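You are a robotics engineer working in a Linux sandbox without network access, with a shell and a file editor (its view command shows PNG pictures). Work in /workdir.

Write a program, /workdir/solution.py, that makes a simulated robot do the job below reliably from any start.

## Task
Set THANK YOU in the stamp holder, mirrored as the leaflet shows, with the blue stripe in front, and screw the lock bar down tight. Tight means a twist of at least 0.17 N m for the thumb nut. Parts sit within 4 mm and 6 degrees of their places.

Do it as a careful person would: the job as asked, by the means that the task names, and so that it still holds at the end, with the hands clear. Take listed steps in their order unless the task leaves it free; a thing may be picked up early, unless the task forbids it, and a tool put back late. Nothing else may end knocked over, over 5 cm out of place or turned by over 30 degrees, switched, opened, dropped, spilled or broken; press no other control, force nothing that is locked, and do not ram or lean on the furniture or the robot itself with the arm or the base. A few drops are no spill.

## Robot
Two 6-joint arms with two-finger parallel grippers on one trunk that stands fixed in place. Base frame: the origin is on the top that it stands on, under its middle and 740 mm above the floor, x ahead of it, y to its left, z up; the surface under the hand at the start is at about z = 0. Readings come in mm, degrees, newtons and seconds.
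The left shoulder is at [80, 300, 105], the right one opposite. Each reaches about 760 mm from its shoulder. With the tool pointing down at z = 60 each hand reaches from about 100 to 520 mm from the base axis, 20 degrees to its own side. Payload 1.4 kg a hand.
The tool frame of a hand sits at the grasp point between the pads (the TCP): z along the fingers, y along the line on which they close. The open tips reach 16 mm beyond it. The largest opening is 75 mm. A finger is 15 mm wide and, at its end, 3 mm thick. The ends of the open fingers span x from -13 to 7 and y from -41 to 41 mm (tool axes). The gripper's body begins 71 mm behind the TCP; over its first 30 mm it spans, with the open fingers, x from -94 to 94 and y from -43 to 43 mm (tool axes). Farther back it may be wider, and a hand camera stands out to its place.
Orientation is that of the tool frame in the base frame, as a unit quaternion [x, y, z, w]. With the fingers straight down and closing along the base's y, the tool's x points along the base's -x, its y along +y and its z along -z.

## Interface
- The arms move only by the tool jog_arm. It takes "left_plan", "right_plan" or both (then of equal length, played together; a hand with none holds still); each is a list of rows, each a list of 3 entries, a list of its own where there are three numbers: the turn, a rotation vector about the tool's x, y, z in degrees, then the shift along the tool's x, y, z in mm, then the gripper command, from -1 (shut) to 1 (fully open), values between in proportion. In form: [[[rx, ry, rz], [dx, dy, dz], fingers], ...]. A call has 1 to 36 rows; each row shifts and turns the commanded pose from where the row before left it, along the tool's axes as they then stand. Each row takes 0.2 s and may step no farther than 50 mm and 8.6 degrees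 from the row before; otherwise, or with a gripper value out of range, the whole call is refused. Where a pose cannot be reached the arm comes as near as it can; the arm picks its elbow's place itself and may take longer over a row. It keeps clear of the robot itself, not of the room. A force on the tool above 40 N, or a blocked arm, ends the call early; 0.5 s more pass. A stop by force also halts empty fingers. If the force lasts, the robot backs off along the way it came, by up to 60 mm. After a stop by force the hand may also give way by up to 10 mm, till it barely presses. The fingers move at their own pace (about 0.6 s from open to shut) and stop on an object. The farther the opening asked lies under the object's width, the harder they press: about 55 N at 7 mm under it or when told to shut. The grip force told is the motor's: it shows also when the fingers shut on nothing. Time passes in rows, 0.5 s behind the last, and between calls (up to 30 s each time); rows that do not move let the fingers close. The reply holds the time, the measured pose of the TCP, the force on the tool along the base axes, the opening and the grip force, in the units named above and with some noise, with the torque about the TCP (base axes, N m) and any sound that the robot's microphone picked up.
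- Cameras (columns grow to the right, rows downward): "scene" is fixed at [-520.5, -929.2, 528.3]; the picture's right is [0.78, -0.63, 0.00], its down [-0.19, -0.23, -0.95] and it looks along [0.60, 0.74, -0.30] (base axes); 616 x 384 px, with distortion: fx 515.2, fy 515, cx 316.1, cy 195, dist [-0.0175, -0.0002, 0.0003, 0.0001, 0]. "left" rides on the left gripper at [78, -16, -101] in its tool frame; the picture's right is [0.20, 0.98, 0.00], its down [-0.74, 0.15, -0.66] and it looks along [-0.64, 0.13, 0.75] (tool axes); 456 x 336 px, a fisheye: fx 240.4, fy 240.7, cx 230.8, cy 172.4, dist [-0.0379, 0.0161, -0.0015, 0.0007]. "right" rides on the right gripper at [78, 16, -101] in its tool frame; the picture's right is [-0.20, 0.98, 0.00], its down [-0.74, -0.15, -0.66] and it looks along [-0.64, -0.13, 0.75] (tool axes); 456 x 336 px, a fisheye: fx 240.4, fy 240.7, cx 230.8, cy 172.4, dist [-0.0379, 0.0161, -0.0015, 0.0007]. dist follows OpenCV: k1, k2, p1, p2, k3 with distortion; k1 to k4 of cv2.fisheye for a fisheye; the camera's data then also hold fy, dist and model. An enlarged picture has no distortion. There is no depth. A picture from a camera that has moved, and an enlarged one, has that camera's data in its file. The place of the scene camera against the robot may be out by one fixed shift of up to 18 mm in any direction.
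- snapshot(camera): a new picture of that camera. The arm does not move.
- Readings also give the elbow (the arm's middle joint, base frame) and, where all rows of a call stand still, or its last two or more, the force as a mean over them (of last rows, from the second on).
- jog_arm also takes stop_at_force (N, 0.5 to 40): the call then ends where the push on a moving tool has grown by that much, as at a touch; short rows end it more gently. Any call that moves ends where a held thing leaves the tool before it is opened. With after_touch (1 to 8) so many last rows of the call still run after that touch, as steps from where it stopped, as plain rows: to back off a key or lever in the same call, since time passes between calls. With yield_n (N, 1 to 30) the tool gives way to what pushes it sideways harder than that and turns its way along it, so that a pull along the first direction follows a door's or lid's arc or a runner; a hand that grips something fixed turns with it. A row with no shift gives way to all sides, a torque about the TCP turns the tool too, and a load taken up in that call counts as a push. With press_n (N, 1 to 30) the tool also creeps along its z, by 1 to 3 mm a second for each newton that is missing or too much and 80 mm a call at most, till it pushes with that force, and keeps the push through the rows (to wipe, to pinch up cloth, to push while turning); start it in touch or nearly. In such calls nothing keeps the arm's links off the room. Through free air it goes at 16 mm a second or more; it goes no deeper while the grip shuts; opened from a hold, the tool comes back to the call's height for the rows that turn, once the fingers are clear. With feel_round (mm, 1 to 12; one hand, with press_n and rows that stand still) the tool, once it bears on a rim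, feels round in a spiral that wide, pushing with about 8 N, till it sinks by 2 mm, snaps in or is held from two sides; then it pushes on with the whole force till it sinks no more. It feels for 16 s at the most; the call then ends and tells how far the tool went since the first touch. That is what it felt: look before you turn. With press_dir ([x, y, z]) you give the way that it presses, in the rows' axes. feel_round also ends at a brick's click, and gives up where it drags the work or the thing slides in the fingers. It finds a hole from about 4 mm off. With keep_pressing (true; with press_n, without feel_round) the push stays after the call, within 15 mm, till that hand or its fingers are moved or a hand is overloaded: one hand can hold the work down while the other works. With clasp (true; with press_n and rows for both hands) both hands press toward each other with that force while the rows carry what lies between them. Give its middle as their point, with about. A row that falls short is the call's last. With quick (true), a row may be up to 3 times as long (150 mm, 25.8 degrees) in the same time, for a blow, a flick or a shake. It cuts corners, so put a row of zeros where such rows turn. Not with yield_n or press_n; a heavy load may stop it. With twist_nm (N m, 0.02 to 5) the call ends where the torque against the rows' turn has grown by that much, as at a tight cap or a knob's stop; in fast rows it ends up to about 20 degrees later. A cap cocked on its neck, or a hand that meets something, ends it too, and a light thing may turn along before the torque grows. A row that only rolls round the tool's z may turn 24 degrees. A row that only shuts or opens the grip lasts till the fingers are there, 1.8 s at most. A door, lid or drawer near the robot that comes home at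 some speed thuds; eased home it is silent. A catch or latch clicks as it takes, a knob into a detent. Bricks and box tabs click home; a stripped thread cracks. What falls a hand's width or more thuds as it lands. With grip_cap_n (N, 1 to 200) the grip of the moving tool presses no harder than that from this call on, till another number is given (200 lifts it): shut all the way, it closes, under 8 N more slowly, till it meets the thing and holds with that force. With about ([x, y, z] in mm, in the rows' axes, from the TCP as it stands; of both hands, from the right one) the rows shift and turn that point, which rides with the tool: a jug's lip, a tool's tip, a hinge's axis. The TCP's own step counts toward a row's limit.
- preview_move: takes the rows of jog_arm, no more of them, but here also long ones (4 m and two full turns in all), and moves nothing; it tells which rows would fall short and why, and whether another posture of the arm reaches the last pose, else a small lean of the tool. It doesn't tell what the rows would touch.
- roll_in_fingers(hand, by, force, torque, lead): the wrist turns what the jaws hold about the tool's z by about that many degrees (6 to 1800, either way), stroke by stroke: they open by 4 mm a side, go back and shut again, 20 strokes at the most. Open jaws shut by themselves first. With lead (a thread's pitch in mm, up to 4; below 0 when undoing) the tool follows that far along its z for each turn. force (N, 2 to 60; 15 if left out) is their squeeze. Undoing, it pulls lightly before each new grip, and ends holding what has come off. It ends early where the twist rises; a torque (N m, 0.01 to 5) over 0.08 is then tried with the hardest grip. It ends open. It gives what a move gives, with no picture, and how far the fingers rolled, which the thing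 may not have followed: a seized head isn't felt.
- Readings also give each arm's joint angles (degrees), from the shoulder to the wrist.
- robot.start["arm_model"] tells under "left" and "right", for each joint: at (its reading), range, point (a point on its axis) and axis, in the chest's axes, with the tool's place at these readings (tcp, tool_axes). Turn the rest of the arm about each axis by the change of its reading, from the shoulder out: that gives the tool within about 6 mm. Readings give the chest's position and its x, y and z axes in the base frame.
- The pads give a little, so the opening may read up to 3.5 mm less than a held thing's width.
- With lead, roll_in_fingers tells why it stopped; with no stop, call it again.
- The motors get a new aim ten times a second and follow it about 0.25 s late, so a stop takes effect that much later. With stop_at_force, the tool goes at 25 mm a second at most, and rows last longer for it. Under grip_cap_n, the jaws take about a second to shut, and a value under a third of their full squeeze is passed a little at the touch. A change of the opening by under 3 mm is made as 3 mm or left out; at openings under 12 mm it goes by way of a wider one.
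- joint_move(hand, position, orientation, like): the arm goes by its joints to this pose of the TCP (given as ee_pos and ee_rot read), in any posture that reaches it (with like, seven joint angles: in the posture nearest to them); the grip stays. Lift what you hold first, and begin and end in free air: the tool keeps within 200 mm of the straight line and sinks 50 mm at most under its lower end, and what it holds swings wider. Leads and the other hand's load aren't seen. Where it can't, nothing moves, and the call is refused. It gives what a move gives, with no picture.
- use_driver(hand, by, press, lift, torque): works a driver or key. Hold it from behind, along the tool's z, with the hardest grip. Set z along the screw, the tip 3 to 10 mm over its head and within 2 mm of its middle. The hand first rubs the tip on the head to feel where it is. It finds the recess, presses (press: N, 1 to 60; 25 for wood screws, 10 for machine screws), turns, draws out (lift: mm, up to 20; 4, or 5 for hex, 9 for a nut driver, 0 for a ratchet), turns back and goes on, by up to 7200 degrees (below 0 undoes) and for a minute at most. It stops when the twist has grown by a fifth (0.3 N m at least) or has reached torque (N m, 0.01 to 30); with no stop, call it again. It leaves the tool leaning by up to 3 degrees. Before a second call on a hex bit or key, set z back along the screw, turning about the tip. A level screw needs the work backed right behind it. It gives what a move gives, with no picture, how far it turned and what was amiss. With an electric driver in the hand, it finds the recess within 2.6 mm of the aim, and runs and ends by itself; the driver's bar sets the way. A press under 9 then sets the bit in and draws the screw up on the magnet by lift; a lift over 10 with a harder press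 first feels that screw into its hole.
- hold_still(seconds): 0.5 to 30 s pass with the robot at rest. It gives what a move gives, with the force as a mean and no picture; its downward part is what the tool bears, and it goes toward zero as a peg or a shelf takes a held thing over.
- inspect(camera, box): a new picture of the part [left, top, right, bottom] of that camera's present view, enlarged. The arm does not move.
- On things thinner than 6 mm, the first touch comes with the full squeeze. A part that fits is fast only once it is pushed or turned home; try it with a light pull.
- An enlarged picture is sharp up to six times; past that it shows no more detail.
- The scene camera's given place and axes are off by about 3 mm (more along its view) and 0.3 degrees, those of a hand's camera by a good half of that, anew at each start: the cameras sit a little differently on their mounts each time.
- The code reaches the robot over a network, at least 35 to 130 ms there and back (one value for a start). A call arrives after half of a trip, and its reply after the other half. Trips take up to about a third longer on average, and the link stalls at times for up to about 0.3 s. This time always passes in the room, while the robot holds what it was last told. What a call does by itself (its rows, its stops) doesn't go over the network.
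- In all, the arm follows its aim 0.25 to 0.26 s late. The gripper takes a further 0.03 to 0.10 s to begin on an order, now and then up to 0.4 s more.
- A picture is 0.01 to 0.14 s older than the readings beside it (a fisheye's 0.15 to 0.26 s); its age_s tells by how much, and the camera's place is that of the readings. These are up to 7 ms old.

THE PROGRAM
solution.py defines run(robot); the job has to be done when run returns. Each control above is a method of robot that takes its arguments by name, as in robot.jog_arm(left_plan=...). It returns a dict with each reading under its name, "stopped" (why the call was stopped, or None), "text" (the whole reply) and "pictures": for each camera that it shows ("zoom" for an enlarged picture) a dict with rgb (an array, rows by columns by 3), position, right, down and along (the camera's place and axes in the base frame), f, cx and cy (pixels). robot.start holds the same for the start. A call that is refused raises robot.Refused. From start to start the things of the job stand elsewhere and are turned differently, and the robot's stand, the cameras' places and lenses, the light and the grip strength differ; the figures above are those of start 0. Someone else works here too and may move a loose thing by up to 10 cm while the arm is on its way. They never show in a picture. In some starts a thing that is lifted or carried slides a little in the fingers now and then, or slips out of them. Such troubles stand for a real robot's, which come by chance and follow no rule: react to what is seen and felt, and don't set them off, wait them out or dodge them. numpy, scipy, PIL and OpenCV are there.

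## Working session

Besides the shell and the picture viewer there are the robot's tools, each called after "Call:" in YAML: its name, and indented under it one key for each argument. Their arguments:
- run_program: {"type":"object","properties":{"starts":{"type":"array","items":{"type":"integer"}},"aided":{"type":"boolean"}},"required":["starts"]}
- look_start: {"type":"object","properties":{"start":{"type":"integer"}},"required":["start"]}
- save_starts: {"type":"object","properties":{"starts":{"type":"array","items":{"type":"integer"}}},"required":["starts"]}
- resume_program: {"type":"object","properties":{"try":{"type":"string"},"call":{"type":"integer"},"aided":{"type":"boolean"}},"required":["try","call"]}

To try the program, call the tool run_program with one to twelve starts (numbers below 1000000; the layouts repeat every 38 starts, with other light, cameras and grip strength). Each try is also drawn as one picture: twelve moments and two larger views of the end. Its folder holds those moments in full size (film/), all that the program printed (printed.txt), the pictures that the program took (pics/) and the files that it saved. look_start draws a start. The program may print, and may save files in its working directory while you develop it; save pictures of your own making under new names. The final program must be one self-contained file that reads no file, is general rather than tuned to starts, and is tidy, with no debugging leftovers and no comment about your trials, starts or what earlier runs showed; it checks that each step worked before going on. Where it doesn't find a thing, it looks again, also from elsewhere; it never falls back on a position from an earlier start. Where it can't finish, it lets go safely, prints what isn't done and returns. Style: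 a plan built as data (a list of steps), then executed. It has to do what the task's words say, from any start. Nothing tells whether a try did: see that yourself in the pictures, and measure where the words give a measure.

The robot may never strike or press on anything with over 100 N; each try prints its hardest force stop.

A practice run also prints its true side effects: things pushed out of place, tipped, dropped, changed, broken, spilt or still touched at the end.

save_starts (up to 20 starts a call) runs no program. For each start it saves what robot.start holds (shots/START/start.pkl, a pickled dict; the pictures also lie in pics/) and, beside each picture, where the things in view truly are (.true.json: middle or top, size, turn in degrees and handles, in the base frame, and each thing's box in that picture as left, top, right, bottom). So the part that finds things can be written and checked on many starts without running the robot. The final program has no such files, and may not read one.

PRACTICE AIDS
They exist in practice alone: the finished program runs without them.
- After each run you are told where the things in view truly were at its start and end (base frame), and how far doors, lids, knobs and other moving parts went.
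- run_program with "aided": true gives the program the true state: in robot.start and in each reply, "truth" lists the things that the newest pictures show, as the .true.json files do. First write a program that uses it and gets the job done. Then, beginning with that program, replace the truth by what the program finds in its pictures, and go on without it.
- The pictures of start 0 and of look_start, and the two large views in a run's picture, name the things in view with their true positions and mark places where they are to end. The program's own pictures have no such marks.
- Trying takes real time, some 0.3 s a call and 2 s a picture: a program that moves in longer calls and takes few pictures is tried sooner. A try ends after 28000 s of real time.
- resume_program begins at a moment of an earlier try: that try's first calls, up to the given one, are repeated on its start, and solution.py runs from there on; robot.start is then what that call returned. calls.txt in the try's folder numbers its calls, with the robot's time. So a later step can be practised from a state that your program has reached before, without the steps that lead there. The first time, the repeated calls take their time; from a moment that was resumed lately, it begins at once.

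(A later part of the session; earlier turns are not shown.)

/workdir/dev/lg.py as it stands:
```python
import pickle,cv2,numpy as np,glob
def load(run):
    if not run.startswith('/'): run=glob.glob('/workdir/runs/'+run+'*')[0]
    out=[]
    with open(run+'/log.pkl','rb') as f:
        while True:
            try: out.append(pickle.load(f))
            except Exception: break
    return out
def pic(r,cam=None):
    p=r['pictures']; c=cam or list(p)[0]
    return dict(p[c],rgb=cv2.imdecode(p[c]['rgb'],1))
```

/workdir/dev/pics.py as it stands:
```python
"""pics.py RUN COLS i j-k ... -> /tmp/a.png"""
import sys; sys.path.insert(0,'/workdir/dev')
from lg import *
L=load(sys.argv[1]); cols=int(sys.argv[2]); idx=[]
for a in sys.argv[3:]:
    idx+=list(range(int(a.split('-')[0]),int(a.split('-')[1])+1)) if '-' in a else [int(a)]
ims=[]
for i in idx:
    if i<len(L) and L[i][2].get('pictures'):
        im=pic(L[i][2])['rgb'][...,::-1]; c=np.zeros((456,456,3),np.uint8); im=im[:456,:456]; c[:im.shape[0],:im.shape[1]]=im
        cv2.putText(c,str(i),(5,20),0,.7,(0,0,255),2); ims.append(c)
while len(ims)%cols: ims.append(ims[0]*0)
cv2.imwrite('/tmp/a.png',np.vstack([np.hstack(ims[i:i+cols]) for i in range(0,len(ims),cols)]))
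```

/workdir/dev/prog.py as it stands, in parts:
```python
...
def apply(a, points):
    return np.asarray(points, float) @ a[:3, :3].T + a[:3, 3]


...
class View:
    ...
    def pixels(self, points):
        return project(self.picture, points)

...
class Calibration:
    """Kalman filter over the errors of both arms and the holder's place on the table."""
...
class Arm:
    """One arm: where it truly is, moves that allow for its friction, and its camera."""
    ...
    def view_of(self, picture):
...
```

Call:
run_program:
  starts: [21,0,2,4,13,17]
  aided: true

```text
start 21: the program ran to its end; ended at 484 s after 264 calls; force stops 0; side effects: none; picture: runs/028_start21/film.png
truly, at the start (base frame, mm): stamp holder middle [286.0, -40.0, 21.0], turned -90.0 degrees; letter t block middle [431.0, 91.0, 17.0], turned -140.0 degrees; letter h block middle [171.0, -64.0, 17.0], turned -17.0 degrees; letter a block middle [324.0, 99.0, 17.0], turned 23.0 degrees; letter n block middle [360.0, -9.0, 17.0], turned 179.0 degrees; letter k block middle [55.0, 154.0, 17.0], turned -73.0 degrees; heart block middle [173.0, -137.0, 17.0], turned 44.0 degrees; letter y block middle [102.0, -41.0, 17.0], turned -139.0 degrees; letter o block middle [177.0, 80.0, 17.0], turned 22.0 degrees; letter u block middle [184.0, -201.0, 17.0], turned -99.0 degrees; heart block middle [178.0, 8.0, 17.0], turned 0.0 degrees; lock bar middle [429.0, -76.0, 6.0], turned -70.0 degrees; thumb nut middle [248.0, 102.0, 7.0], turned 164.0 degrees; thumb nut middle [127.0, -126.0, 7.0], turned -83.0 degrees; lantern post middle [385.0, -433.0, 80.0], turned 90.0 degrees; letter e block middle [275.0, -295.0, 17.0], turned -87.0 degrees
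truly, at the end (base frame, mm): stamp holder middle [287.0, -40.0, 21.0], turned -90.0 degrees; letter t block middle [312.0, -81.0, 29.0], turned -90.0 degrees; letter h block middle [311.0, -61.0, 29.0], turned -90.0 degrees; letter a block middle [311.0, -41.0, 29.0], turned -90.0 degrees; letter n block middle [311.0, -21.0, 29.0], turned 90.0 degrees; letter k block middle [55.0, 154.0, 17.0], turned -73.0 degrees; heart block middle [173.0, -137.0, 17.0], turned 44.0 degrees; letter y block middle [102.0, -41.0, 17.0], turned -139.0 degrees; letter o block middle [177.0, 80.0, 17.0], turned 22.0 degrees; letter u block middle [184.0, -201.0, 17.0], turned -99.0 degrees; heart block middle [178.0, 8.0, 17.0], turned 0.0 degrees; lock bar middle [429.0, -76.0, 6.0], turned -70.0 degrees; thumb nut middle [248.0, 102.0, 7.0], turned 164.0 degrees; thumb nut middle [127.0, -126.0, 7.0], turned -83.0 degrees; doily panel middle [235.0, -461.0, 59.0], turned 0.0 degrees; doily panel middle [235.0, -499.0, 59.0], turned 0.0 degrees
truly, parts that move: pink mailer right lid wing turns from 90 (shut) to 0 (open) degrees: 0 at the start, 0 to 0 on the way, 0 at the end; pink mailer right back ear turns from 90 (shut) to 0 (open) degrees: 0 at the start, 0 to 0 on the way, 0 at the end
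 261  473 ===== take the hands away

start 0: the program ran to its end; ended at 1862 s after 837 calls; force stops 0; side effects: none; picture: runs/028_start0/film.png
truly, at the start (base frame, mm): stamp holder middle [281.0, -29.0, 21.0], turned -105.0 degrees; letter t block middle [376.0, -195.0, 17.0], turned 177.0 degrees; letter h block middle [194.0, 128.0, 17.0], turned -5.0 degrees; letter a block middle [337.0, -156.0, 17.0], turned 85.0 degrees; letter n block middle [267.0, 137.0, 17.0], turned 168.0 degrees; letter k block middle [423.0, 110.0, 17.0], turned 116.0 degrees; heart block middle [161.0, 195.0, 17.0], turned -11.0 degrees; letter y block middle [176.0, 33.0, 17.0], turned -17.0 degrees; letter o block middle [410.0, -335.0, 17.0], turned 3.0 degrees; letter u block middle [241.0, 293.0, 17.0], turned -25.0 degrees; heart block middle [294.0, -188.0, 17.0], turned 23.0 degrees; lock bar middle [392.0, -84.0, 6.0], turned -92.0 degrees; thumb nut middle [62.0, -64.0, 7.0], turned 60.0 degrees; lantern post middle [385.0, -433.0, 80.0], turned 90.0 degrees; letter e block middle [275.0, -295.0, 17.0], turned -87.0 degrees; letter v block middle [275.0, 215.0, 17.0], turned -89.0 degrees
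truly, at the end (base frame, mm): stamp holder middle [281.0, -29.0, 21.0], turned -105.0 degrees; letter t block middle [295.0, -74.0, 29.0], turned -105.0 degrees; letter h block middle [300.0, -55.0, 29.0], turned -105.0 degrees; letter a block middle [305.0, -36.0, 29.0], turned -105.0 degrees; letter n block middle [310.0, -16.0, 29.0], turned 75.0 degrees; letter k block middle [316.0, 3.0, 29.0], turned -105.0 degrees; heart block middle [274.0, 15.0, 29.0], turned -105.0 degrees; letter y block middle [258.0, -44.0, 29.0], turned -105.0 degrees; letter o block middle [264.0, -25.0, 29.0], turned 75.0 degrees; letter u block middle [269.0, -5.0, 29.0], turned -105.0 degrees; heart block middle [253.0, -63.0, 29.0], turned -105.0 degrees; lock bar middle [284.0, -30.0, 24.0], turned -105.0 degrees; thumb nut middle [310.0, 110.0, 7.0], turned 26.0 degrees; doily panel middle [235.0, -461.0, 59.0], turned 0.0 degrees; doily panel middle [235.0, -499.0, 59.0], turned 0.0 degrees; doily panel middle [235.0, -537.0, 59.0], turned 0.0 degrees
truly, parts that move: pink mailer right lid wing turns from 90 (shut) to 0 (open) degrees: 0 at the start, 0 to 0 on the way, 0 at the end; pink mailer right back ear turns from 90 (shut) to 0 (open) degrees: 0 at the start, 0 to 0 on the way, 0 at the end; pink mailer right inner wall turns from 90 (shut) to 0 (open) degrees: 0 at the start, 0 to 0 on the way, 0 at the end
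 835 1856 ===== take the hands away

start 2: the program ran to its end; ended at 1323 s after 580 calls; force stops 0; side effects: none; picture: runs/028_start2/film.png
truly, at the start (base frame, mm): stamp holder middle [331.0, 49.0, 21.0], turned -81.0 degrees; letter t block middle [348.0, -326.0, 17.0], turned 63.0 degrees; letter h block middle [395.0, 299.0, 17.0], turned 131.0 degrees; letter a block middle [392.0, -115.0, 17.0], turned -168.0 degrees; letter n block middle [233.0, -80.0, 17.0], turned -108.0 degrees; letter k block middle [424.0, 151.0, 17.0], turned 38.0 degrees; heart block middle [168.0, 145.0, 17.0], turned -86.0 degrees; letter y block middle [455.0, -190.0, 17.0], turned 177.0 degrees; letter o block middle [149.0, -134.0, 17.0], turned 48.0 degrees; letter u block middle [197.0, -13.0, 17.0], turned -86.0 degrees; heart block middle [200.0, 311.0, 17.0], turned 57.0 degrees; lock bar middle [464.0, -40.0, 6.0], turned 87.0 degrees; thumb nut middle [481.0, 75.0, 7.0], turned 62.0 degrees; thumb nut middle [282.0, -99.0, 7.0], turned 132.0 degrees; lantern post middle [435.0, -383.0, 80.0], turned 90.0 degrees; letter v block middle [325.0, 265.0, 17.0], turned -89.0 degrees
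truly, at the end (base frame, mm): 
truly, parts that move: pink mailer right back ear turns from 90 (shut) to 0 (open) degrees: 0 at the start, 0 to 0 on the way, 0 at the end; pink mailer right inner wall turns from 90 (shut) to 0 (open) degrees: 0 at the start, 0 to 0 on the way, 0 at the end; pink mailer right lid wing turns from 90 (shut) to 0 (open) degrees: 0 at the start, 0 to 0 on the way, 0 at the end
 578 1314 ===== take the hands away

start 4: the program ran to its end; ended at 2108 s after 815 calls; force stops 0; side effects: none; picture: runs/028_start4/film.png
truly, at the start (base frame, mm): stamp holder middle [294.0, 5.0, 21.0], turned -93.0 degrees; letter t block middle [151.0, 45.0, 17.0], turned 79.0 degrees; letter h block middle [269.0, 207.0, 17.0], turned 90.0 degrees; letter a block middle [277.0, -135.0, 17.0], turned -134.0 degrees; letter n block middle [352.0, 257.0, 17.0], turned -15.0 degrees; letter k block middle [104.0, -62.0, 17.0], turned -28.0 degrees; heart block middle [248.0, 129.0, 17.0], turned 78.0 degrees; letter y block middle [309.0, -190.0, 17.0], turned 132.0 degrees; letter o block middle [378.0, -225.0, 17.0], turned -36.0 degrees; letter u block middle [154.0, 85.0, 17.0], turned -177.0 degrees; lock bar middle [404.0, 51.0, 6.0], turned 69.0 degrees; thumb nut middle [203.0, 81.0, 7.0], turned 142.0 degrees; thumb nut middle [159.0, -80.0, 7.0], turned -24.0 degrees; lantern post middle [385.0, -383.0, 80.0], turned 90.0 degrees; lantern post middle [385.0, -431.0, 80.0], turned 90.0 degrees; letter v block middle [275.0, 265.0, 17.0], turned -89.0 degrees
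truly, at the end (base frame, mm): stamp holder middle [294.0, 5.0, 21.0], turned -93.0 degrees; letter t block middle [317.0, -37.0, 29.0], turned -93.0 degrees; letter h block middle [318.0, -17.0, 29.0], turned 87.0 degrees; letter a block middle [319.0, 3.0, 29.0], turned -93.0 degrees; letter n block middle [321.0, 24.0, 29.0], turned -93.0 degrees; letter k block middle [322.0, 44.0, 29.0], turned -93.0 degrees; heart block middle [274.0, -35.0, 29.0], turned -93.0 degrees; letter y block middle [275.0, -15.0, 29.0], turned -93.0 degrees; letter o block middle [276.0, 7.0, 29.0], turned 87.0 degrees; letter u block middle [277.0, 27.0, 29.0], turned -93.0 degrees; heart block middle [278.0, 47.0, 29.0], turned -93.0 degrees; lock bar middle [298.0, 5.0, 24.0], turned 87.0 degrees; thumb nut middle [302.0, 75.0, 36.0], turned 28.0 degrees; thumb nut middle [294.0, -65.0, 36.0], turned -17.0 degrees; doily panel middle [235.0, -449.0, 59.0], turned 0.0 degrees; doily panel middle [235.0, -411.0, 59.0], turned 0.0 degrees
truly, parts that move: pink mailer right lid wing turns from 90 (shut) to 0 (open) degrees: 0 at the start, 0 to 0 on the way, 0 at the end
THANK YOU is set and the lock bar is tight.

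start 13: the program ran to its end; ended at 478 s after 443 calls; force stops 0; side effects: none; picture: runs/028_start13/film.png
truly, at the start (base frame, mm): stamp holder middle [352.0, 47.0, 21.0], turned -84.0 degrees; letter t block middle [246.0, 72.0, 17.0], turned 104.0 degrees; letter h block middle [222.0, 126.0, 17.0], turned -11.0 degrees; letter a block middle [212.0, 202.0, 17.0], turned 29.0 degrees; letter n block middle [235.0, 7.0, 17.0], turned -117.0 degrees; letter k block middle [244.0, 314.0, 17.0], turned -115.0 degrees; heart block middle [488.0, 110.0, 17.0], turned 119.0 degrees; letter y block middle [510.0, -198.0, 17.0], turned 76.0 degrees; letter o block middle [71.0, -129.0, 17.0], turned -137.0 degrees; heart block middle [267.0, 256.0, 17.0], turned -52.0 degrees; lock bar middle [455.0, -38.0, 6.0], turned -84.0 degrees; thumb nut middle [176.0, -142.0, 7.0], turned -125.0 degrees; thumb nut middle [475.0, 229.0, 7.0], turned -4.0 degrees; letter e block middle [325.0, -195.0, 17.0], turned -87.0 degrees; letter v block middle [325.0, 315.0, 17.0], turned -89.0 degrees; lantern post middle [435.0, -333.0, 80.0], turned 90.0 degrees
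truly, at the end (base frame, mm): stamp holder middle [352.0, 47.0, 21.0], turned -84.0 degrees; letter t block middle [284.0, -106.0, 10.0], turned 89.0 degrees; letter h block middle [222.0, 126.0, 17.0], turned -11.0 degrees; letter a block middle [212.0, 202.0, 17.0], turned 29.0 degrees; letter n block middle [235.0, 7.0, 17.0], turned -117.0 degrees; letter k block middle [244.0, 314.0, 17.0], turned -115.0 degrees; heart block middle [488.0, 110.0, 17.0], turned 119.0 degrees; letter y block middle [510.0, -198.0, 17.0], turned 76.0 degrees; letter o block middle [71.0, -129.0, 17.0], turned -137.0 degrees; letter u block middle [75.0, 163.0, 17.0], turned 31.0 degrees; heart block middle [267.0, 256.0, 17.0], turned -52.0 degrees; lock bar middle [455.0, -38.0, 6.0], turned -84.0 degrees; thumb nut middle [176.0, -142.0, 7.0], turned -125.0 degrees; thumb nut middle [475.0, 229.0, 7.0], turned -4.0 degrees; doily panel middle [285.0, -437.0, 59.0], turned 0.0 degrees; doily panel middle [285.0, -475.0, 59.0], turned 0.0 degrees
truly, parts that move: pink mailer right inner wall turns from 90 (shut) to 0 (open) degrees: 0 at the start, 0 to 0 on the way, 0 at the end
 443  478 ===== take the hands away

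start 17: the program ran to its end; ended at 2120 s after 809 calls; force stops 0; side effects: none; picture: runs/028_start17/film.png
truly, at the start (base frame, mm): stamp holder middle [341.0, 32.0, 21.0], turned -92.0 degrees; letter t block middle [462.0, 137.0, 17.0], turned -118.0 degrees; letter h block middle [321.0, 210.0, 17.0], turned -43.0 degrees; letter a block middle [484.0, -121.0, 17.0], turned -135.0 degrees; letter n block middle [290.0, 305.0, 17.0], turned -171.0 degrees; letter k block middle [265.0, 207.0, 17.0], turned 47.0 degrees; heart block middle [57.0, 159.0, 17.0], turned 124.0 degrees; letter y block middle [244.0, -21.0, 17.0], turned 156.0 degrees; letter o block middle [149.0, -107.0, 17.0], turned 39.0 degrees; letter u block middle [268.0, -129.0, 17.0], turned -163.0 degrees; heart block middle [463.0, 241.0, 17.0], turned -132.0 degrees; lock bar middle [466.0, -16.0, 6.0], turned -125.0 degrees; thumb nut middle [142.0, 2.0, 7.0], turned 59.0 degrees; thumb nut middle [410.0, -280.0, 7.0], turned 51.0 degrees; lantern post middle [435.0, -383.0, 80.0], turned 90.0 degrees; letter v block middle [325.0, 265.0, 17.0], turned -89.0 degrees
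truly, at the end (base frame, mm): stamp holder middle [340.0, 32.0, 21.0], turned -92.0 degrees; letter t block middle [364.0, -10.0, 29.0], turned -92.0 degrees; letter h block middle [365.0, 10.0, 29.0], turned -92.0 degrees; letter a block middle [365.0, 30.0, 29.0], turned -92.0 degrees; letter n block middle [366.0, 50.0, 29.0], turned 88.0 degrees; letter k block middle [367.0, 70.0, 29.0], turned -92.0 degrees; heart block middle [323.0, 73.0, 29.0], turned -92.0 degrees; letter y block middle [321.0, 12.0, 29.0], turned -92.0 degrees; letter o block middle [322.0, 33.0, 29.0], turned 88.0 degrees; letter u block middle [323.0, 53.0, 29.0], turned -92.0 degrees; heart block middle [320.0, -8.0, 29.0], turned -92.0 degrees; lock bar middle [344.0, 32.0, 24.0], turned -92.0 degrees; thumb nut middle [341.0, -38.0, 36.0], turned -172.0 degrees; thumb nut middle [346.0, 102.0, 36.0], turned 97.0 degrees; doily panel middle [285.0, -449.0, 59.0], turned 0.0 degrees; doily panel middle [285.0, -411.0, 59.0], turned 0.0 degrees
truly, parts that move: pink mailer right back ear turns from 90 (shut) to 0 (open) degrees: 0 at the start, 0 to 0 on the way, 0 at the end; pink mailer right inner wall turns from 90 (shut) to 0 (open) degrees: 0 at the start, 0 to 0 on the way, 0 at the end
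THANK YOU is set and the lock bar is tight.
```

```bash
cd /workdir; for s in 21 0 2 4 13 17; do echo "--- $s"; grep -v -E '^ *[0-9]+ +[0-9]+ +(  find_holder|find_holder|holder [0-9]|load|at |measure|took|twist|=====|check .* OK|move .*last$)' runs/028_start$s/out.txt | cut -c1-200 | head -30; done
```

```text
--- 21
 121  158 NOT THERE T
 121  158 move T left turn 90 lean 30 (465 146 -144) -> (310 -175 -120) effort 10.6 DETOUR
   #241 jog_arm: left hand out of reach, approached as far as the arm can: row 17 (row 17: the arm would meet the robot's body; short by 5.0 mm and 1.0 degrees)
set K: out of reach
 241  428 RECOVER
   #247 jog_arm: right hand out of reach, approached as far as the arm can: row 27 (row 27: the arm would meet the other arm; short by 10.0 mm and 1.0 degrees)
set K: out of reach
 247  445 RECOVER
   #253 jog_arm: left hand out of reach, approached as far as the arm can: row 1 (row 1: the arm would meet the robot's body; short by 13.0 mm and 1.0 degrees)
set K: out of reach
 253  460 RECOVER
 254  461 move K left turn -90 lean 10 (63 155 -74) -> (285 75 -60) effort 0.3 DETOUR
   #258 jog_arm: left hand out of reach, approached as far as the arm can: row 1 (row 1: the arm would meet the robot's body; short by 4.0 mm and 0.0 degrees)
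set K: out of reach
 258  469 RECOVER
Not done: set K; set Y; set O; set U; set the right heart; set the left heart; put the lock bar on; put the right nut on; put the left nut on; tighten the right nut; tighten the left nut
END clock 484 calls 264 pics 121 cpu 41 mem 253
--- 0
 168  257 move A right turn 0 lean 10 (332 -161 84) -> (185 -25 30) effort 0.0 DETOUR
 230  400 move K left turn 180 lean 30 (418 105 115) -> (335 75 60) effort 3.8 DETOUR
 275  507 NOT THERE Y
 382  616 holder (280 -34 -106) U(240 290 -25)1.9 Y(93 -3 -14)1.3 nut(55 -67 -0)1.2 heart(158 193 -11)1.8 V(273 212 -89)1.2 bar(390 -88 87)5.8 E(270 -300 -87)1.2 O(406 -342 3)2.5 L(204 -299 -97)3.8 he
 449  765 move heart right turn 0 lean 10 (290 -193 23) -> (185 -25 30) effort 0.0 DETOUR
   #538 jog_arm: the right tool went since the first touch: [1.0, -0.1, -1.8]
   #548 jog_arm: the right tool went since the first touch: [3.6, -5.3, 2.1]
   #557 jog_arm: the right tool went since the first touch: [0.8, 0.0, -0.1]
   #569 jog_arm: the right tool went since the first touch: [-0.3, -0.4, -3.1]
   #579 jog_arm: the right tool went since the first touch: [-1.2, 7.4, -1.0]
   #589 jog_arm: the right tool went since the first touch: [-2.5, -2.9, 2.3]
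put the lock bar on: it has shifted in the fingers
 593 1177 RECOVER
   #625 jog_arm: the left tool went since the first touch: [-0.7, -0.3, -0.3]
   #632 jog_arm: the left tool went since the first touch: [-0.3, -0.3, 0.1]
 637 1296  height 0.46 0.72 s0.0 [1.8 1.8 0.3 0.2 1.2 2.5] 20.343387769939483 TRUE bar[-0 1 24 y0 t0]
   #656 jog_arm: the right tool went since the first touch: [0.5, 0.2, 0.0]
   #663 jog_arm: the right tool went since the first touch: [0.5, 0.1, 0.0]
   #670 jog_arm: the right tool went since the first touch: [0.1, 0.3, -0.7]
 676 1418  height 0.75 1.00 s0.0 [ 0.   0.5 -0.  -1.2  0.3  1.2] 37.17597405019316 TRUE nut[70 1 42 y15 t0]
   #694 jog_arm: the right tool went since the first touch: [4.2, 6.0, -5.3]
 699 1482  height 0.13 1.00 s0.0 [ 0.3 -0.4  0.  -0.1 -1.9 -4.7] None TRUE 
 699 1482  stroke right (np.float64(204.95337210232668), np.float64(34.95337210232668))
 794 1774  stroke left (np.float64(172.65197946194883), np.float64(-27.348020538051166))
tighten the left nut: the grip missed the nut
 800 1794 RECOVER
 804 1801  stroke left (np.float64(172.65328068987404), np.float64(-27.346719310125955))
tighten the left nut: the grip missed the nut
 810 1813 RECOVER
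 814 1819  stroke left (np.float64(172.65716068988104), np.float64(-27.342839310118954))
--- 2
   #376 jog_arm: the right tool went since the first touch: [0.4, 2.8, -2.2]
   #387 jog_arm: the right tool went since the first touch: [0.5, -0.9, 1.3]
   #395 jog_arm: the right tool went since the first touch: [-0.3, 1.1, -0.6]
put the lock bar on: it has shifted in the fingers
 399  826 RECOVER
   #434 jog_arm: the left tool went since the first touch: [0.4, 0.0, -0.1]
 439  916  height 0.50 0.64 s0.0 [2.3 2.8 0.2 0.5 0.6 3.6] 21.493250800028278 TRUE bar[0 -1 24 y180 t0]
   #459 jog_arm: the left tool went since the first touch: [3.3, -4.6, -4.4]
   #471 jog_arm: the left tool went since the first touch: [1.3, -1.2, -4.9]
 476 1029  height 0.24 1.00 s0.0 [-1.1 -1.6 -0.  -0.9 -1.6 -3.3] None 
   #496 jog_arm: the left tool went since the first touch: [0.6, 0.1, 0.0]
   #506 jog_arm: the left tool went since the first touch: [0.6, 0.2, 0.0]
   #514 jog_arm: the left tool went since the first touch: [0.6, 0.1, 0.0]
   #525 jog_arm: the left tool went since the first touch: [0.5, 0.1, 0.0]
   #532 jog_arm: the left tool went since the first touch: [0.1, -0.1, -1.0]
 537 1229  height 0.75 1.00 s0.0 [-0.1 -0.3  0.   0.9  0.6  1. ] 36.95137878325116 
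 537 1229  stroke right (np.float64(205.51835079394755), np.float64(10.518350793947533))
tighten the right nut: the grip missed the nut
 543 1252 RECOVER
 547 1258  stroke right (np.float64(205.5078800247017), np.float64(10.50788002470172))
tighten the right nut: the grip missed the nut
 553 1270 RECOVER
 557 1276  stroke right (np.float64(205.51057830586993), np.float64(10.510578305869927))
tighten the right nut: the grip missed the nut
 563 1289 RECOVER
 567 1295  stroke right (np.float64(205.51007988753835), np.float64(10.510079887538353))
tighten the right nut: the grip missed the nut
 574 1308 RECOVER
Not done: tighten the right nut; tighten the left nut
END clock 1323 calls 580 pics 210 cpu 49 mem 260
--- 4
 121  146 move T right turn 0 lean 10 (136 48 78) -> (335 -125 120) effort 0.1 DETOUR
 322  599 move heart left turn 180 lean 10 (235 131 78) -> (185 -25 30) effort 0.0 DETOUR
   #407 jog_arm: the right tool went since the first touch: [-0.1, 0.4, 0.0]
   #414 jog_arm: the right tool went since the first touch: [0.3, 0.4, 0.0]
   #425 jog_arm: the right tool went since the first touch: [0.0, 0.4, -0.1]
   #434 jog_arm: the right tool went since the first touch: [0.1, 0.0, 0.1]
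 439  902  height 0.41 0.61 s0.0 [ 0.6 -0.8 -0.2 -0.4  1.1  6.3] 24.124893934848913 TRUE bar[-0 0 28 y180 t7]
   #459 jog_arm: the left tool went since the first touch: [0.4, -0.4, 0.0]
   #466 jog_arm: the left tool went since the first touch: [0.6, -0.1, 0.0]
   #474 jog_arm: the left tool went since the first touch: [0.3, -0.3, 0.1]
   #482 jog_arm: the left tool went since the first touch: [0.6, -0.1, 0.0]
   #491 jog_arm: the left tool went since the first touch: [0.6, -0.1, 0.1]
   #498 jog_arm: the left tool went since the first touch: [0.6, -0.1, 0.1]
   #506 jog_arm: the left tool went since the first touch: [-0.1, 0.0, -1.7]
 511 1162  height 0.69 1.00 s0.0 [-0.2 -0.9 -0.  -1.9  0.7  0.5] 36.468710958677065 TRUE nut[70 -1 42 y105 t0]
   #526 jog_arm: the left tool went since the first touch: [0.3, -0.4, 0.1]
   #533 jog_arm: the left tool went since the first touch: [0.2, -0.4, 0.1]
   #541 jog_arm: the left tool went since the first touch: [0.3, -0.3, 0.1]
   #548 jog_arm: the left tool went since the first touch: [0.2, -0.3, 0.1]
   #555 jog_arm: the left tool went since the first touch: [0.2, -0.2, 0.1]
   #564 jog_arm: the left tool went since the first touch: [0.2, -0.3, 0.1]
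   #573 jog_arm: the left tool went since the first touch: [0.2, -0.3, 0.1]
put the left nut on: it does not go on
 575 1390 RECOVER
   #602 jog_arm: the left tool went since the first touch: [0.1, -0.1, -1.3]
 607 1470  height 0.73 1.00 s0.0 [-0.1  0.4 -0.   0.9  0.6  1.7] 37.74935602458672 TRUE nut[-70 -0 42 y136 t0] nut[70 -1 42 y105 t0]
 607 1470  stroke right (np.float64(204.8991518640918), np.float64(24.899151864091806))
 700 1780  stroke left (np.float64(159.25448848855942), np.float64(-25.745511511440583))
tighten the left nut: the holder is not where it was
 728 1862 RECOVER
--- 13
 115  144 move T right turn 0 lean 10 (247 72 103) -> (310 -75 0) effort 0.0 DETOUR
   #124 jog_arm: stopped in row 22 (right hand): the held thing left the tool; the commanded pose is now the measured one
set T: stopped in row 22 (right hand): the held thing left the tool; the commanded pose is now the measured one
 124  165 RECOVER
 235  276 holder (357 49 -84) heart(270 258 -53)1.3 K(246 317 -115)2.1 V(328 318 -90)1.4 O(71 -131 42)1.3 nut(476 229 -0)1.7 A(213 203 29)2.8 U(75 164 31)2.0 H(223 126 169)1.4 heart(491 110 120)3.8 E(
set T: it is nowhere to be seen
 235  276 RECOVER
 337  376 holder (357 49 -84) nut(477 231 0)1.2 U(75 163 31)1.3 A(213 203 29)3.5 heart(268 258 -52)1.4 H(223 127 169)2.1 K(244 316 -115)2.1 V(326 317 -89)2.1 bar(457 -37 96)2.6 O(72 -130 43)1.3 N(238 
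set T: it is nowhere to be seen
 337  376 RECOVER
 443  478 holder (357 49 -84) K(246 317 -115)2.7 A(328 318 90)0.7 V(328 318 -89)1.4 O(72 -131 43)1.3 A(213 203 29)2.0 heart(269 258 -52)2.7 H(223 126 169)1.3 nut(477 231 -0)2.4 heart(490 111 120)5.5 b
set T: it is nowhere to be seen
 443  478 RECOVER
Not done: set T; set H; set A; set N; set K; set Y; set O; set U; set the right heart; set the left heart; put the lock bar on; put the right nut on; put the left nut on; tighten the right nut; tighte
END clock 478 calls 443 pics 316 cpu 114 mem 267
--- 17
 110  151 move T left turn 90 lean 30 (461 141 -118) -> (335 -100 -120) effort 1.7 DETOUR
 174  303 move A right turn 90 lean 30 (485 -117 -135) -> (260 25 0) effort 16.2 DETOUR
 268  524 NOT THERE Y
 337  682 move heart right turn 0 lean 20 (55 161 124) -> (260 25 0) effort 0.6 DETOUR
   #344 jog_arm: right hand out of reach, approached as far as the arm can: row 11 (row 11: the arm would meet the robot's body; short by 5.0 mm and 1.0 degrees)
set the right heart: out of reach
 344  693 RECOVER
 347  697 move heart left turn 180 lean 10 (465 248 -131) -> (260 25 30) effort 0.0 DETOUR
   #437 jog_arm: the right tool went since the first touch: [1.1, 0.7, -2.5]
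   #448 jog_arm: the right tool went since the first touch: [1.0, 0.9, -2.0]
 453  972  height 0.49 0.47 s0.0 [ 2.  -0.9 -0.  -1.6  0.8  0.3] 18.181298520018075 TRUE bar[-0 0 24 y0 t0]
   #473 jog_arm: the left tool went since the first touch: [0.4, -0.6, 0.3]
   #483 jog_arm: the left tool went since the first touch: [0.2, -0.6, 0.3]
   #491 jog_arm: the left tool went since the first touch: [0.3, -0.7, 0.3]
   #499 jog_arm: the left tool went since the first touch: [0.3, -0.5, 0.2]
   #508 jog_arm: the left tool went since the first touch: [0.4, -0.6, 0.2]
   #518 jog_arm: the left tool went since the first touch: [0.3, -0.5, 0.2]
   #529 jog_arm: the left tool went since the first touch: [0.4, -0.6, 0.2]
put the right nut on: it does not go on
 531 1263 RECOVER
   #561 jog_arm: the right tool went since the first touch: [0.3, 0.0, -0.1]
   #568 jog_arm: the right tool went since the first touch: [0.0, -0.2, -1.1]
 573 1373  height 0.71 1.00 s0.0 [-0.2 -0.8  0.  -2.3  0.4  0.1] 36.14402390206618 TRUE nut[70 -0 42 y-68 t0]
   #592 jog_arm: the right tool went since the first touch: [0.4, 0.5, -1.0]
   #600 jog_arm: the right tool went since the first touch: [0.1, 0.0, -0.8]
 605 1470  height 0.76 1.00 s0.0 [-0.   0.4  0.   1.7 -0.4  0.5] 36.52388655141711 TRUE nut[70 -0 42 y-68 t0] nut[-70 1 42 y-160 t0]
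 605 1470  stroke right (np.float64(203.96625630173173), np.float64(18.966256301731732))
 697 1761  stroke left (np.float64(172.58947656755205), np.float64(-27.41052343244794))
THANK YOU is set and the lock bar is tight.
END clock 2120 calls 809 pics 229 cpu 56 mem 258
```

View /workdir/runs/028_start17/film.png

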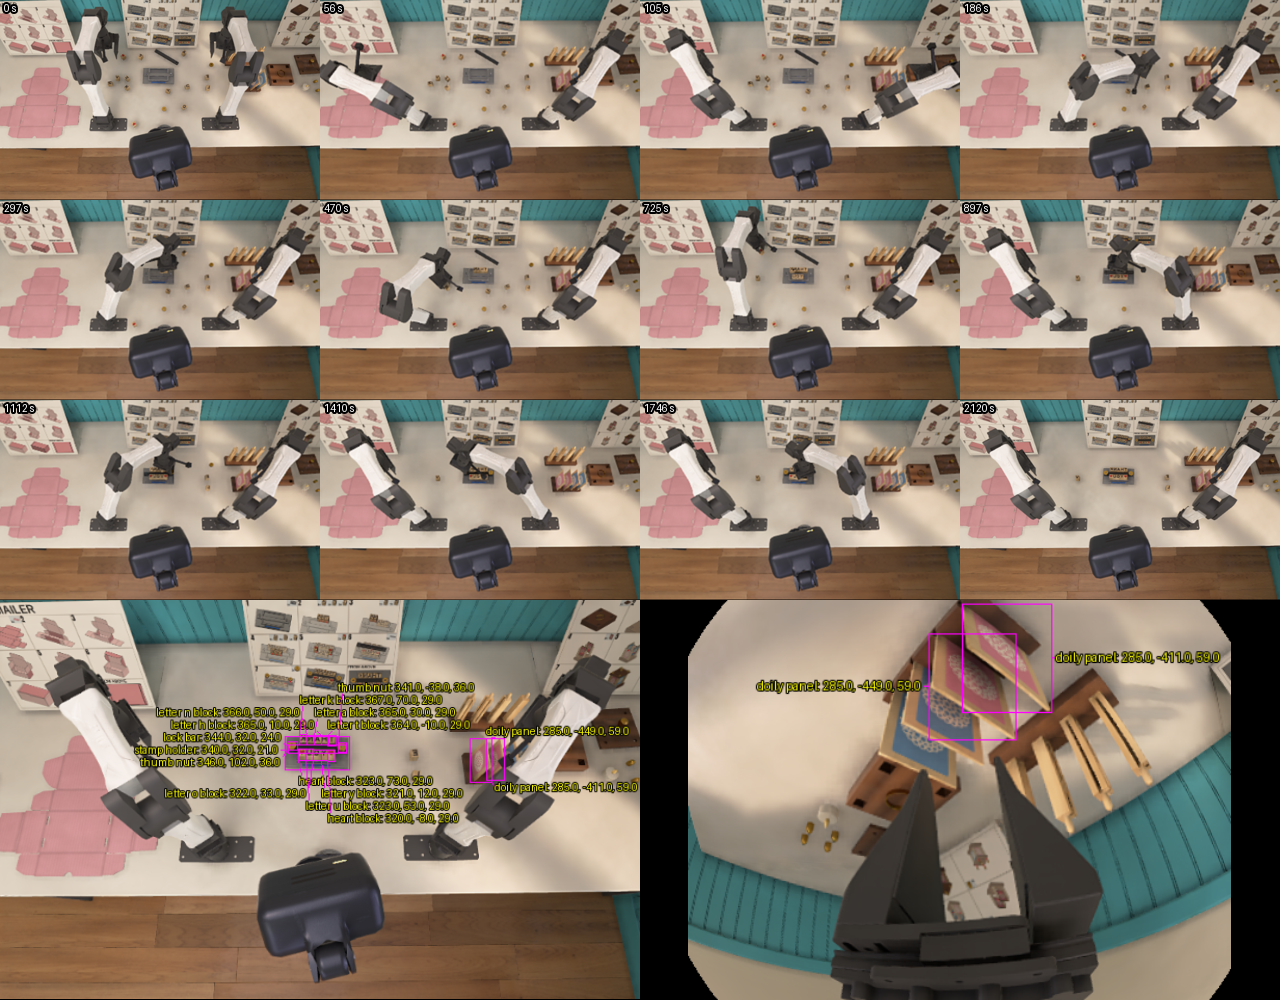

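```bash
cd /workdir
sed -n '/put the right nut on/,/put the left nut on/p' runs/028_start17/out.txt | cut -c1-150 | head -75
```

```text
 453  972 ===== put the right nut on
 453  972 move nut left turn 180 lean 0 (146 3 90) -> (344 -38 -116) effort 0.0 last
 460  988   measure 0.69 1.00 s0.7 [ 0.   0.4  0.  -0.1 -1.   1.3]
 462  997  took w23.8 [-0.1  0.1  0.   0.1 -0.   0.4]
 465 1007   load 0.70 0.81 s0.0 [ 0.2  0.3  0.  -0.6  0.   1.6] [ 0.   0.   0.  -0.9 -0.1  1. ]
 466 1007   holder 0.43 0.38 s4.2 [-1.6 -2.4  0.3  1.6 -0.5 -1. ]
 467 1011   at [ -0.3   0.2 -25.2  71.6  -1.9  49.2]
 468 1011   load 0.70 0.81 s0.0 [ 0.3  0.5 -0.  -0.   0.1  0.3] [ 0.   0.1  0.  -0.9 -0.1  1. ]
 469 1011   holder 0.43 0.32 s3.5 [-1.6 -1.8  0.3  0.9 -0.6 -1.6]
 470 1016   at [ -0.3   0.4 -24.9  71.2  -2.   43.4]
   #473 jog_arm: the left tool went since the first touch: [0.4, -0.6, 0.3]
 473 1041   at [  1.4  -2.8 -26.1  72.4   3.4  41. ]
 475 1044   at [  1.4  -2.5 -26.   71.6   4.9  45.6]
 476 1047   at [ -0.2   0.  -25.2  70.6  -0.2  48.7]
 477 1047   load 0.68 0.81 s0.0 [ 0.   0.8  0.   0.1 -0.   0.4] [ 0.1  0.1  0.  -0.8 -0.1  1.1]
 478 1047   holder 0.44 0.32 s3.6 [-1.5 -1.9  0.4  1.3 -0.4 -1.1]
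 479 1052   at [ -0.3   0.3 -24.9  70.9   0.5  41.9]
 480 1055   at [ -0.1   0.3 -25.1  72.3  -0.6  41.9]
 481 1059   at [ -0.2   0.2 -25.1  72.2  -1.1  41.8]
 482 1063   at [  0.    0.2 -25.1  72.    0.4  43.6]
   #483 jog_arm: the left tool went since the first touch: [0.2, -0.6, 0.3]
 483 1080   at [  1.2  -2.6 -26.3  72.4   4.4  40.9]
 485 1083   at [  1.   -2.5 -26.3  73.3   3.5  47.2]
 486 1086   at [  0.3  -0.3 -25.1  71.8   0.4  51.5]
 487 1086   load 0.71 0.82 s0.0 [ 0.1  0.8 -0.   0.3  0.1  0.7] [ 0.1  0.2  0.  -0.8 -0.2  1.2]
 488 1086   holder 0.45 0.32 s3.7 [-1.5 -2.   0.3  1.4 -0.3 -1.2]
 489 1091   at [ -0.    0.2 -25.1  70.6  -2.   44.7]
   #491 jog_arm: the left tool went since the first touch: [0.3, -0.7, 0.3]
 491 1112   at [  1.6  -2.9 -25.8  72.    3.6  41.1]
 493 1115   at [  1.5  -2.4 -25.4  69.2   5.5  44.4]
 494 1118   at [  0.2  -0.1 -25.4  71.4   0.5  49.1]
 495 1118   load 0.70 0.84 s0.0 [-0.1  1.1  0.   0.2  0.   0.6] [ 0.1  0.4  0.  -0.8 -0.2  1.2]
 496 1118   holder 0.43 0.33 s3.4 [-1.5 -1.8  0.3  1.  -0.5 -1.1]
 497 1122   at [ -0.    0.2 -25.   71.1  -0.9  43.8]
   #499 jog_arm: the left tool went since the first touch: [0.3, -0.5, 0.2]
 499 1144   at [  1.   -2.8 -26.   71.    2.6  40.8]
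 501 1147   at [  1.   -2.8 -25.8  72.1   3.3  46.5]
 502 1150   at [  0.5  -0.  -25.2  72.5  -0.5  49.9]
 503 1150   load 0.72 0.81 s0.0 [-0.1  1.3  0.   0.1  0.   0.5] [ 0.1  0.5  0.  -0.8 -0.3  1.3]
 504 1150   holder 0.43 0.33 s3.7 [-1.7 -2.   0.3  1.5 -0.8 -1.5]
 505 1155   at [  0.1   0.  -24.9  71.7  -0.8  45.5]
 506 1158   at [ -0.2   0.2 -25.   71.9  -0.8  41.8]
 507 1162   at [ -0.    0.3 -25.   72.2  -0.   43.1]
   #508 jog_arm: the left tool went since the first touch: [0.4, -0.6, 0.2]
 508 1180   at [  0.8  -2.4 -26.1  72.3   2.3  40.6]
 510 1183   at [  0.6  -2.  -25.8  70.2   2.7  43.9]
 511 1186   at [  0.3  -0.2 -25.3  73.    0.2  51.1]
 512 1186   load 0.73 0.82 s0.0 [-0.1  1.5 -0.   0.2  0.1  0.7] [ 0.1  0.6  0.  -0.8 -0.3  1.3]
 513 1186   holder 0.44 0.33 s3.4 [-1.5 -2.   0.4  1.5 -0.6 -1.3]
 514 1190   at [  0.    0.3 -25.   71.1   1.   44.4]
 516 1198   at [ -0.2   0.4 -25.2  69.8  -0.9  41.8]
 517 1201   at [ -0.2   0.3 -24.9  70.2   0.3  42. ]
   #518 jog_arm: the left tool went since the first touch: [0.3, -0.5, 0.2]
 518 1219   at [  0.9  -2.9 -26.2  71.6   4.5  41. ]
 520 1222   at [  1.   -2.6 -25.9  69.8   7.1  45.9]
 521 1225   at [  0.   -0.  -25.3  71.7   0.2  48.8]
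 522 1225   load 0.73 0.81 s0.0 [-0.2  2.   0.   0.1  0.   0.7] [ 0.1  0.8  0.  -0.8 -0.3  1.3]
 523 1225   holder 0.42 0.33 s3.1 [-1.4 -1.8  0.3  1.1 -0.7 -1.4]
 524 1230   at [ -0.    0.3 -25.1  71.6   0.6  42.7]
 525 1234   at [ -0.1   0.4 -25.   71.3  -0.4  42.7]
 527 1238   at [ -0.2   0.4 -25.1  72.2  -1.6  42.7]
 528 1242   at [ -0.2   0.5 -25.   69.7  -0.6  42. ]
   #529 jog_arm: the left tool went since the first touch: [0.4, -0.6, 0.2]
 529 1260   at [  1.   -2.9 -26.1  71.4   3.8  41. ]
 531 1263   at [  1.2  -2.6 -25.8  69.2   6.6  45.4]
put the right nut on: it does not go on
 531 1263 RECOVER
 535 1268   load 0.78 0.82 s0.0 [-0.1  2.5 -0.  -0.2 -0.   0.4] [ 0.2  1.   0.  -0.8 -0.3  1.3]
 538 1275   at [334.8 -98.6   0.4]
 540 1279 move nut right turn 0 lean 0 (335 -99 -60) -> (344 -38 -66) effort 0.0 last
 548 1293   measure 0.73 1.00 s0.4 [-0.3 -0.3  0.   0.5  0.3  0.6]
 550 1302  took w23.8 [ 0.1  0.2 -0.1  0.1  0.   0.9]
 554 1307   load 0.72 0.83 s0.0 [-0.3 -0.5 -0.   0.5  0.9 -0.1] [-0.  -0.  -0.   0.3  0.9  0.1]
 555 1307   holder 0.45 0.43 s5.9 [-1.1  1.8 -0.2 -1.1  0.9  3.3]
 556 1311   at [-0.2 -0.3 25.  73.2  0.3 48. ]
```

```bash
cd /workdir; grep -E 'twist|stroke' runs/028_start17/out.txt | cut -c1-120
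```

```text
 605 1470  stroke right (np.float64(203.96625630173173), np.float64(18.966256301731732))
 612 1490   twist tz 0.06 lead 1.29 grip 26 z 36.0 TRUE nut[70 -0 42 y-68 t0] nut[-70 1 42 y-160 t0]
 618 1512   twist tz 0.06 lead 0.95 grip 26 z 35.5 TRUE nut[70 -0 42 y-68 t0] nut[-70 1 42 y-160 t0]
 624 1534   twist tz 0.02 lead 1.36 grip 26 z 35.0 TRUE nut[70 -0 42 y-68 t0] nut[-70 1 42 y-160 t0]
 631 1556   twist tz 0.03 lead 1.27 grip 24 z 34.5 TRUE nut[70 -0 41 y96 t0] nut[-70 0 42 y-159 t0]
 638 1579   twist tz 0.03 lead 1.28 grip 24 z 33.9 TRUE nut[70 -0 41 y96 t0] nut[-70 0 42 y-159 t0]
 645 1602   twist tz 0.06 lead 0.97 grip 24 z 33.4 TRUE nut[70 -0 41 y96 t0] nut[-70 0 42 y-159 t0]
 653 1625   twist tz 0.03 lead 0.98 grip 25 z 32.9 TRUE nut[70 -0 39 y-93 t0] nut[-70 0 42 y-159 t0]
 660 1648   twist tz 0.07 lead 1.28 grip 26 z 32.4 TRUE nut[70 -0 39 y-93 t0] nut[-70 0 42 y-159 t0]
 666 1670   twist tz 0.04 lead 1.49 grip 24 z 31.9 TRUE nut[70 -0 39 y-93 t0] nut[-70 0 42 y-159 t0]
 673 1692   twist tz 0.05 lead 1.25 grip 24 z 31.4 TRUE nut[70 -0 38 y72 t0] nut[-70 0 42 y-159 t0]
 680 1714   twist tz 0.07 lead 1.09 grip 25 z 30.9 TRUE nut[70 -0 38 y72 t0] nut[-70 0 42 y-159 t0]
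 686 1736   twist tz 0.30 lead 2.29 grip 25 z 30.3 TRUE nut[70 -0 38 y72 t0] nut[-70 0 42 y-159 t0]
 694 1755   twist tz 0.37 lead 3.39 grip 54 z 29.9 TRUE nut[70 -0 36 y-75 t0] nut[-70 1 42 y-159 t0]
 695 1758   twist tz 0.43 lead 3.40 grip 54 z 29.9 TRUE nut[70 -0 36 y-75 t0] nut[-70 1 42 y-159 t0]
 697 1761  stroke left (np.float64(172.58947656755205), np.float64(-27.41052343244794))
 704 1788   twist tz 0.07 lead -1.51 grip 26 z 36.0 TRUE nut[70 -0 36 y-80 t0] nut[-69 1 42 y-160 t0]
 711 1811   twist tz 0.06 lead -1.54 grip 24 z 35.4 TRUE nut[70 -0 36 y-80 t0] nut[-69 1 42 y-160 t0]
 718 1834   twist tz 0.04 lead -1.19 grip 24 z 34.9 TRUE nut[70 -0 36 y-80 t0] nut[-69 1 42 y-160 t0]
 725 1857   twist tz 0.07 lead -1.75 grip 25 z 34.3 TRUE nut[70 -0 36 y-80 t0] nut[-70 0 41 y-37 t0]
 733 1882   twist tz 0.04 lead -1.50 grip 25 z 33.8 TRUE nut[70 -0 36 y-80 t0] nut[-70 0 41 y-37 t0]
 739 1905   twist tz 0.08 lead -1.29 grip 25 z 33.2 TRUE nut[70 -0 36 y-80 t0] nut[-70 0 41 y-37 t0]
 747 1928   twist tz 0.04 lead -1.36 grip 24 z 32.7 TRUE nut[70 -0 36 y-80 t0] nut[-70 0 39 y86 t0]
 754 1951   twist tz 0.05 lead -1.36 grip 25 z 32.1 TRUE nut[70 -0 36 y-80 t0] nut[-70 0 39 y86 t0]
 761 1975   twist tz 0.04 lead -1.27 grip 25 z 31.6 TRUE nut[70 -0 36 y-80 t0] nut[-70 0 39 y86 t0]
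 769 1998   twist tz 0.06 lead -1.30 grip 25 z 31.0 TRUE nut[70 -0 36 y-80 t0] nut[-70 0 37 y-153 t0]
 775 2021   twist tz 0.09 lead -1.36 grip 26 z 30.4 TRUE nut[70 -0 36 y-80 t0] nut[-70 0 37 y-153 t0]
 782 2045   twist tz 0.14 lead -1.50 grip 25 z 29.9 TRUE nut[70 -0 36 y-80 t0] nut[-70 0 37 y-153 t0]
 789 2067   twist tz 0.12 lead -1.67 grip 25 z 29.9 TRUE nut[70 -0 36 y-80 t0] nut[-70 0 36 y-167 t0]
 796 2091   twist tz 0.15 lead -2.17 grip 27 z 29.9 TRUE nut[70 -0 36 y-80 t0] nut[-70 0 36 y-167 t0]
 804 2110   twist tz 0.43 lead -3.02 grip 54 z 29.9 TRUE nut[70 -0 36 y-80 t0] nut[-70 0 36 y-170 t0]
```

```bash
cd /workdir; python - <<'E'
import json,glob,collections
c=collections.Counter()
for f in glob.glob('shots/*/pics/*.true.json'):
    d=json.load(open(f)); d=d if isinstance(d,list) else d.get('things',d)
    for t in d:
        if t['name'] in('stamp holder','lock bar','thumb nut','letter t block'): c[t['name'],str(t.get('size'))]+=1
print(c); print([t for t in d if 'holder' in t['name']])
E
cat > dev/rep.py <<'E'
"""replay a logged run through prog up to a call, to get the job state"""
import sys,io,contextlib; sys.path.insert(0,'/workdir/dev')
from lg import *
import prog as P
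np.set_printoptions(precision=2,suppress=True,linewidth=200)
class Stop(BaseException): pass
def dec(r):
    r=dict(r)
    if r.get('pictures'): r['pictures']={c:dict(p,rgb=cv2.imdecode(p['rgb'],1)) for c,p in r['pictures'].items()}
    return r
def view(L,i,arm=None,cal=None):
    """stand-alone view with nominal calibration"""
    class R: start=dec(L[0][2])
    cam=L[i][1]['camera']; a=P.Arm(R,cam,cal or P.Calibration())
    j=max(k for k in range(i) if cam+'_gripper_width' in L[k][2]); a.width=L[j][2][cam+'_gripper_width']
    return a.view_of(pic(L[i][2])),a
def draw(v,place,pts,im,col,k=1):
    for p in v.pixels(P.apply(place,pts)): cv2.circle(im,tuple(((p+.5)*k*8).astype(int)),6,col,-1,cv2.LINE_AA,3)
E
python dev/pics.py 028_start17 4 126-131 465 466 469 554 555 573
```

```text
Counter({('thumb nut', '[25.0, 25.0, 13.0]'): 222, ('stamp holder', '[180.0, 97.0, 42.0]'): 114, ('lock bar', '[164.0, 18.0, 12.0]'): 114, ('letter t block', '[20.0, 24.0, 33.0]'): 108})
[{'name': 'stamp holder', 'centre': [274.0, -11.0, 21.0], 'size': [180.0, 97.0, 42.0], 'yaw': -164.0, 'tilt': 0, 'foot_top_z': [0.0, 42.0], 'box': [-25, -60, 79, 79]}]
```

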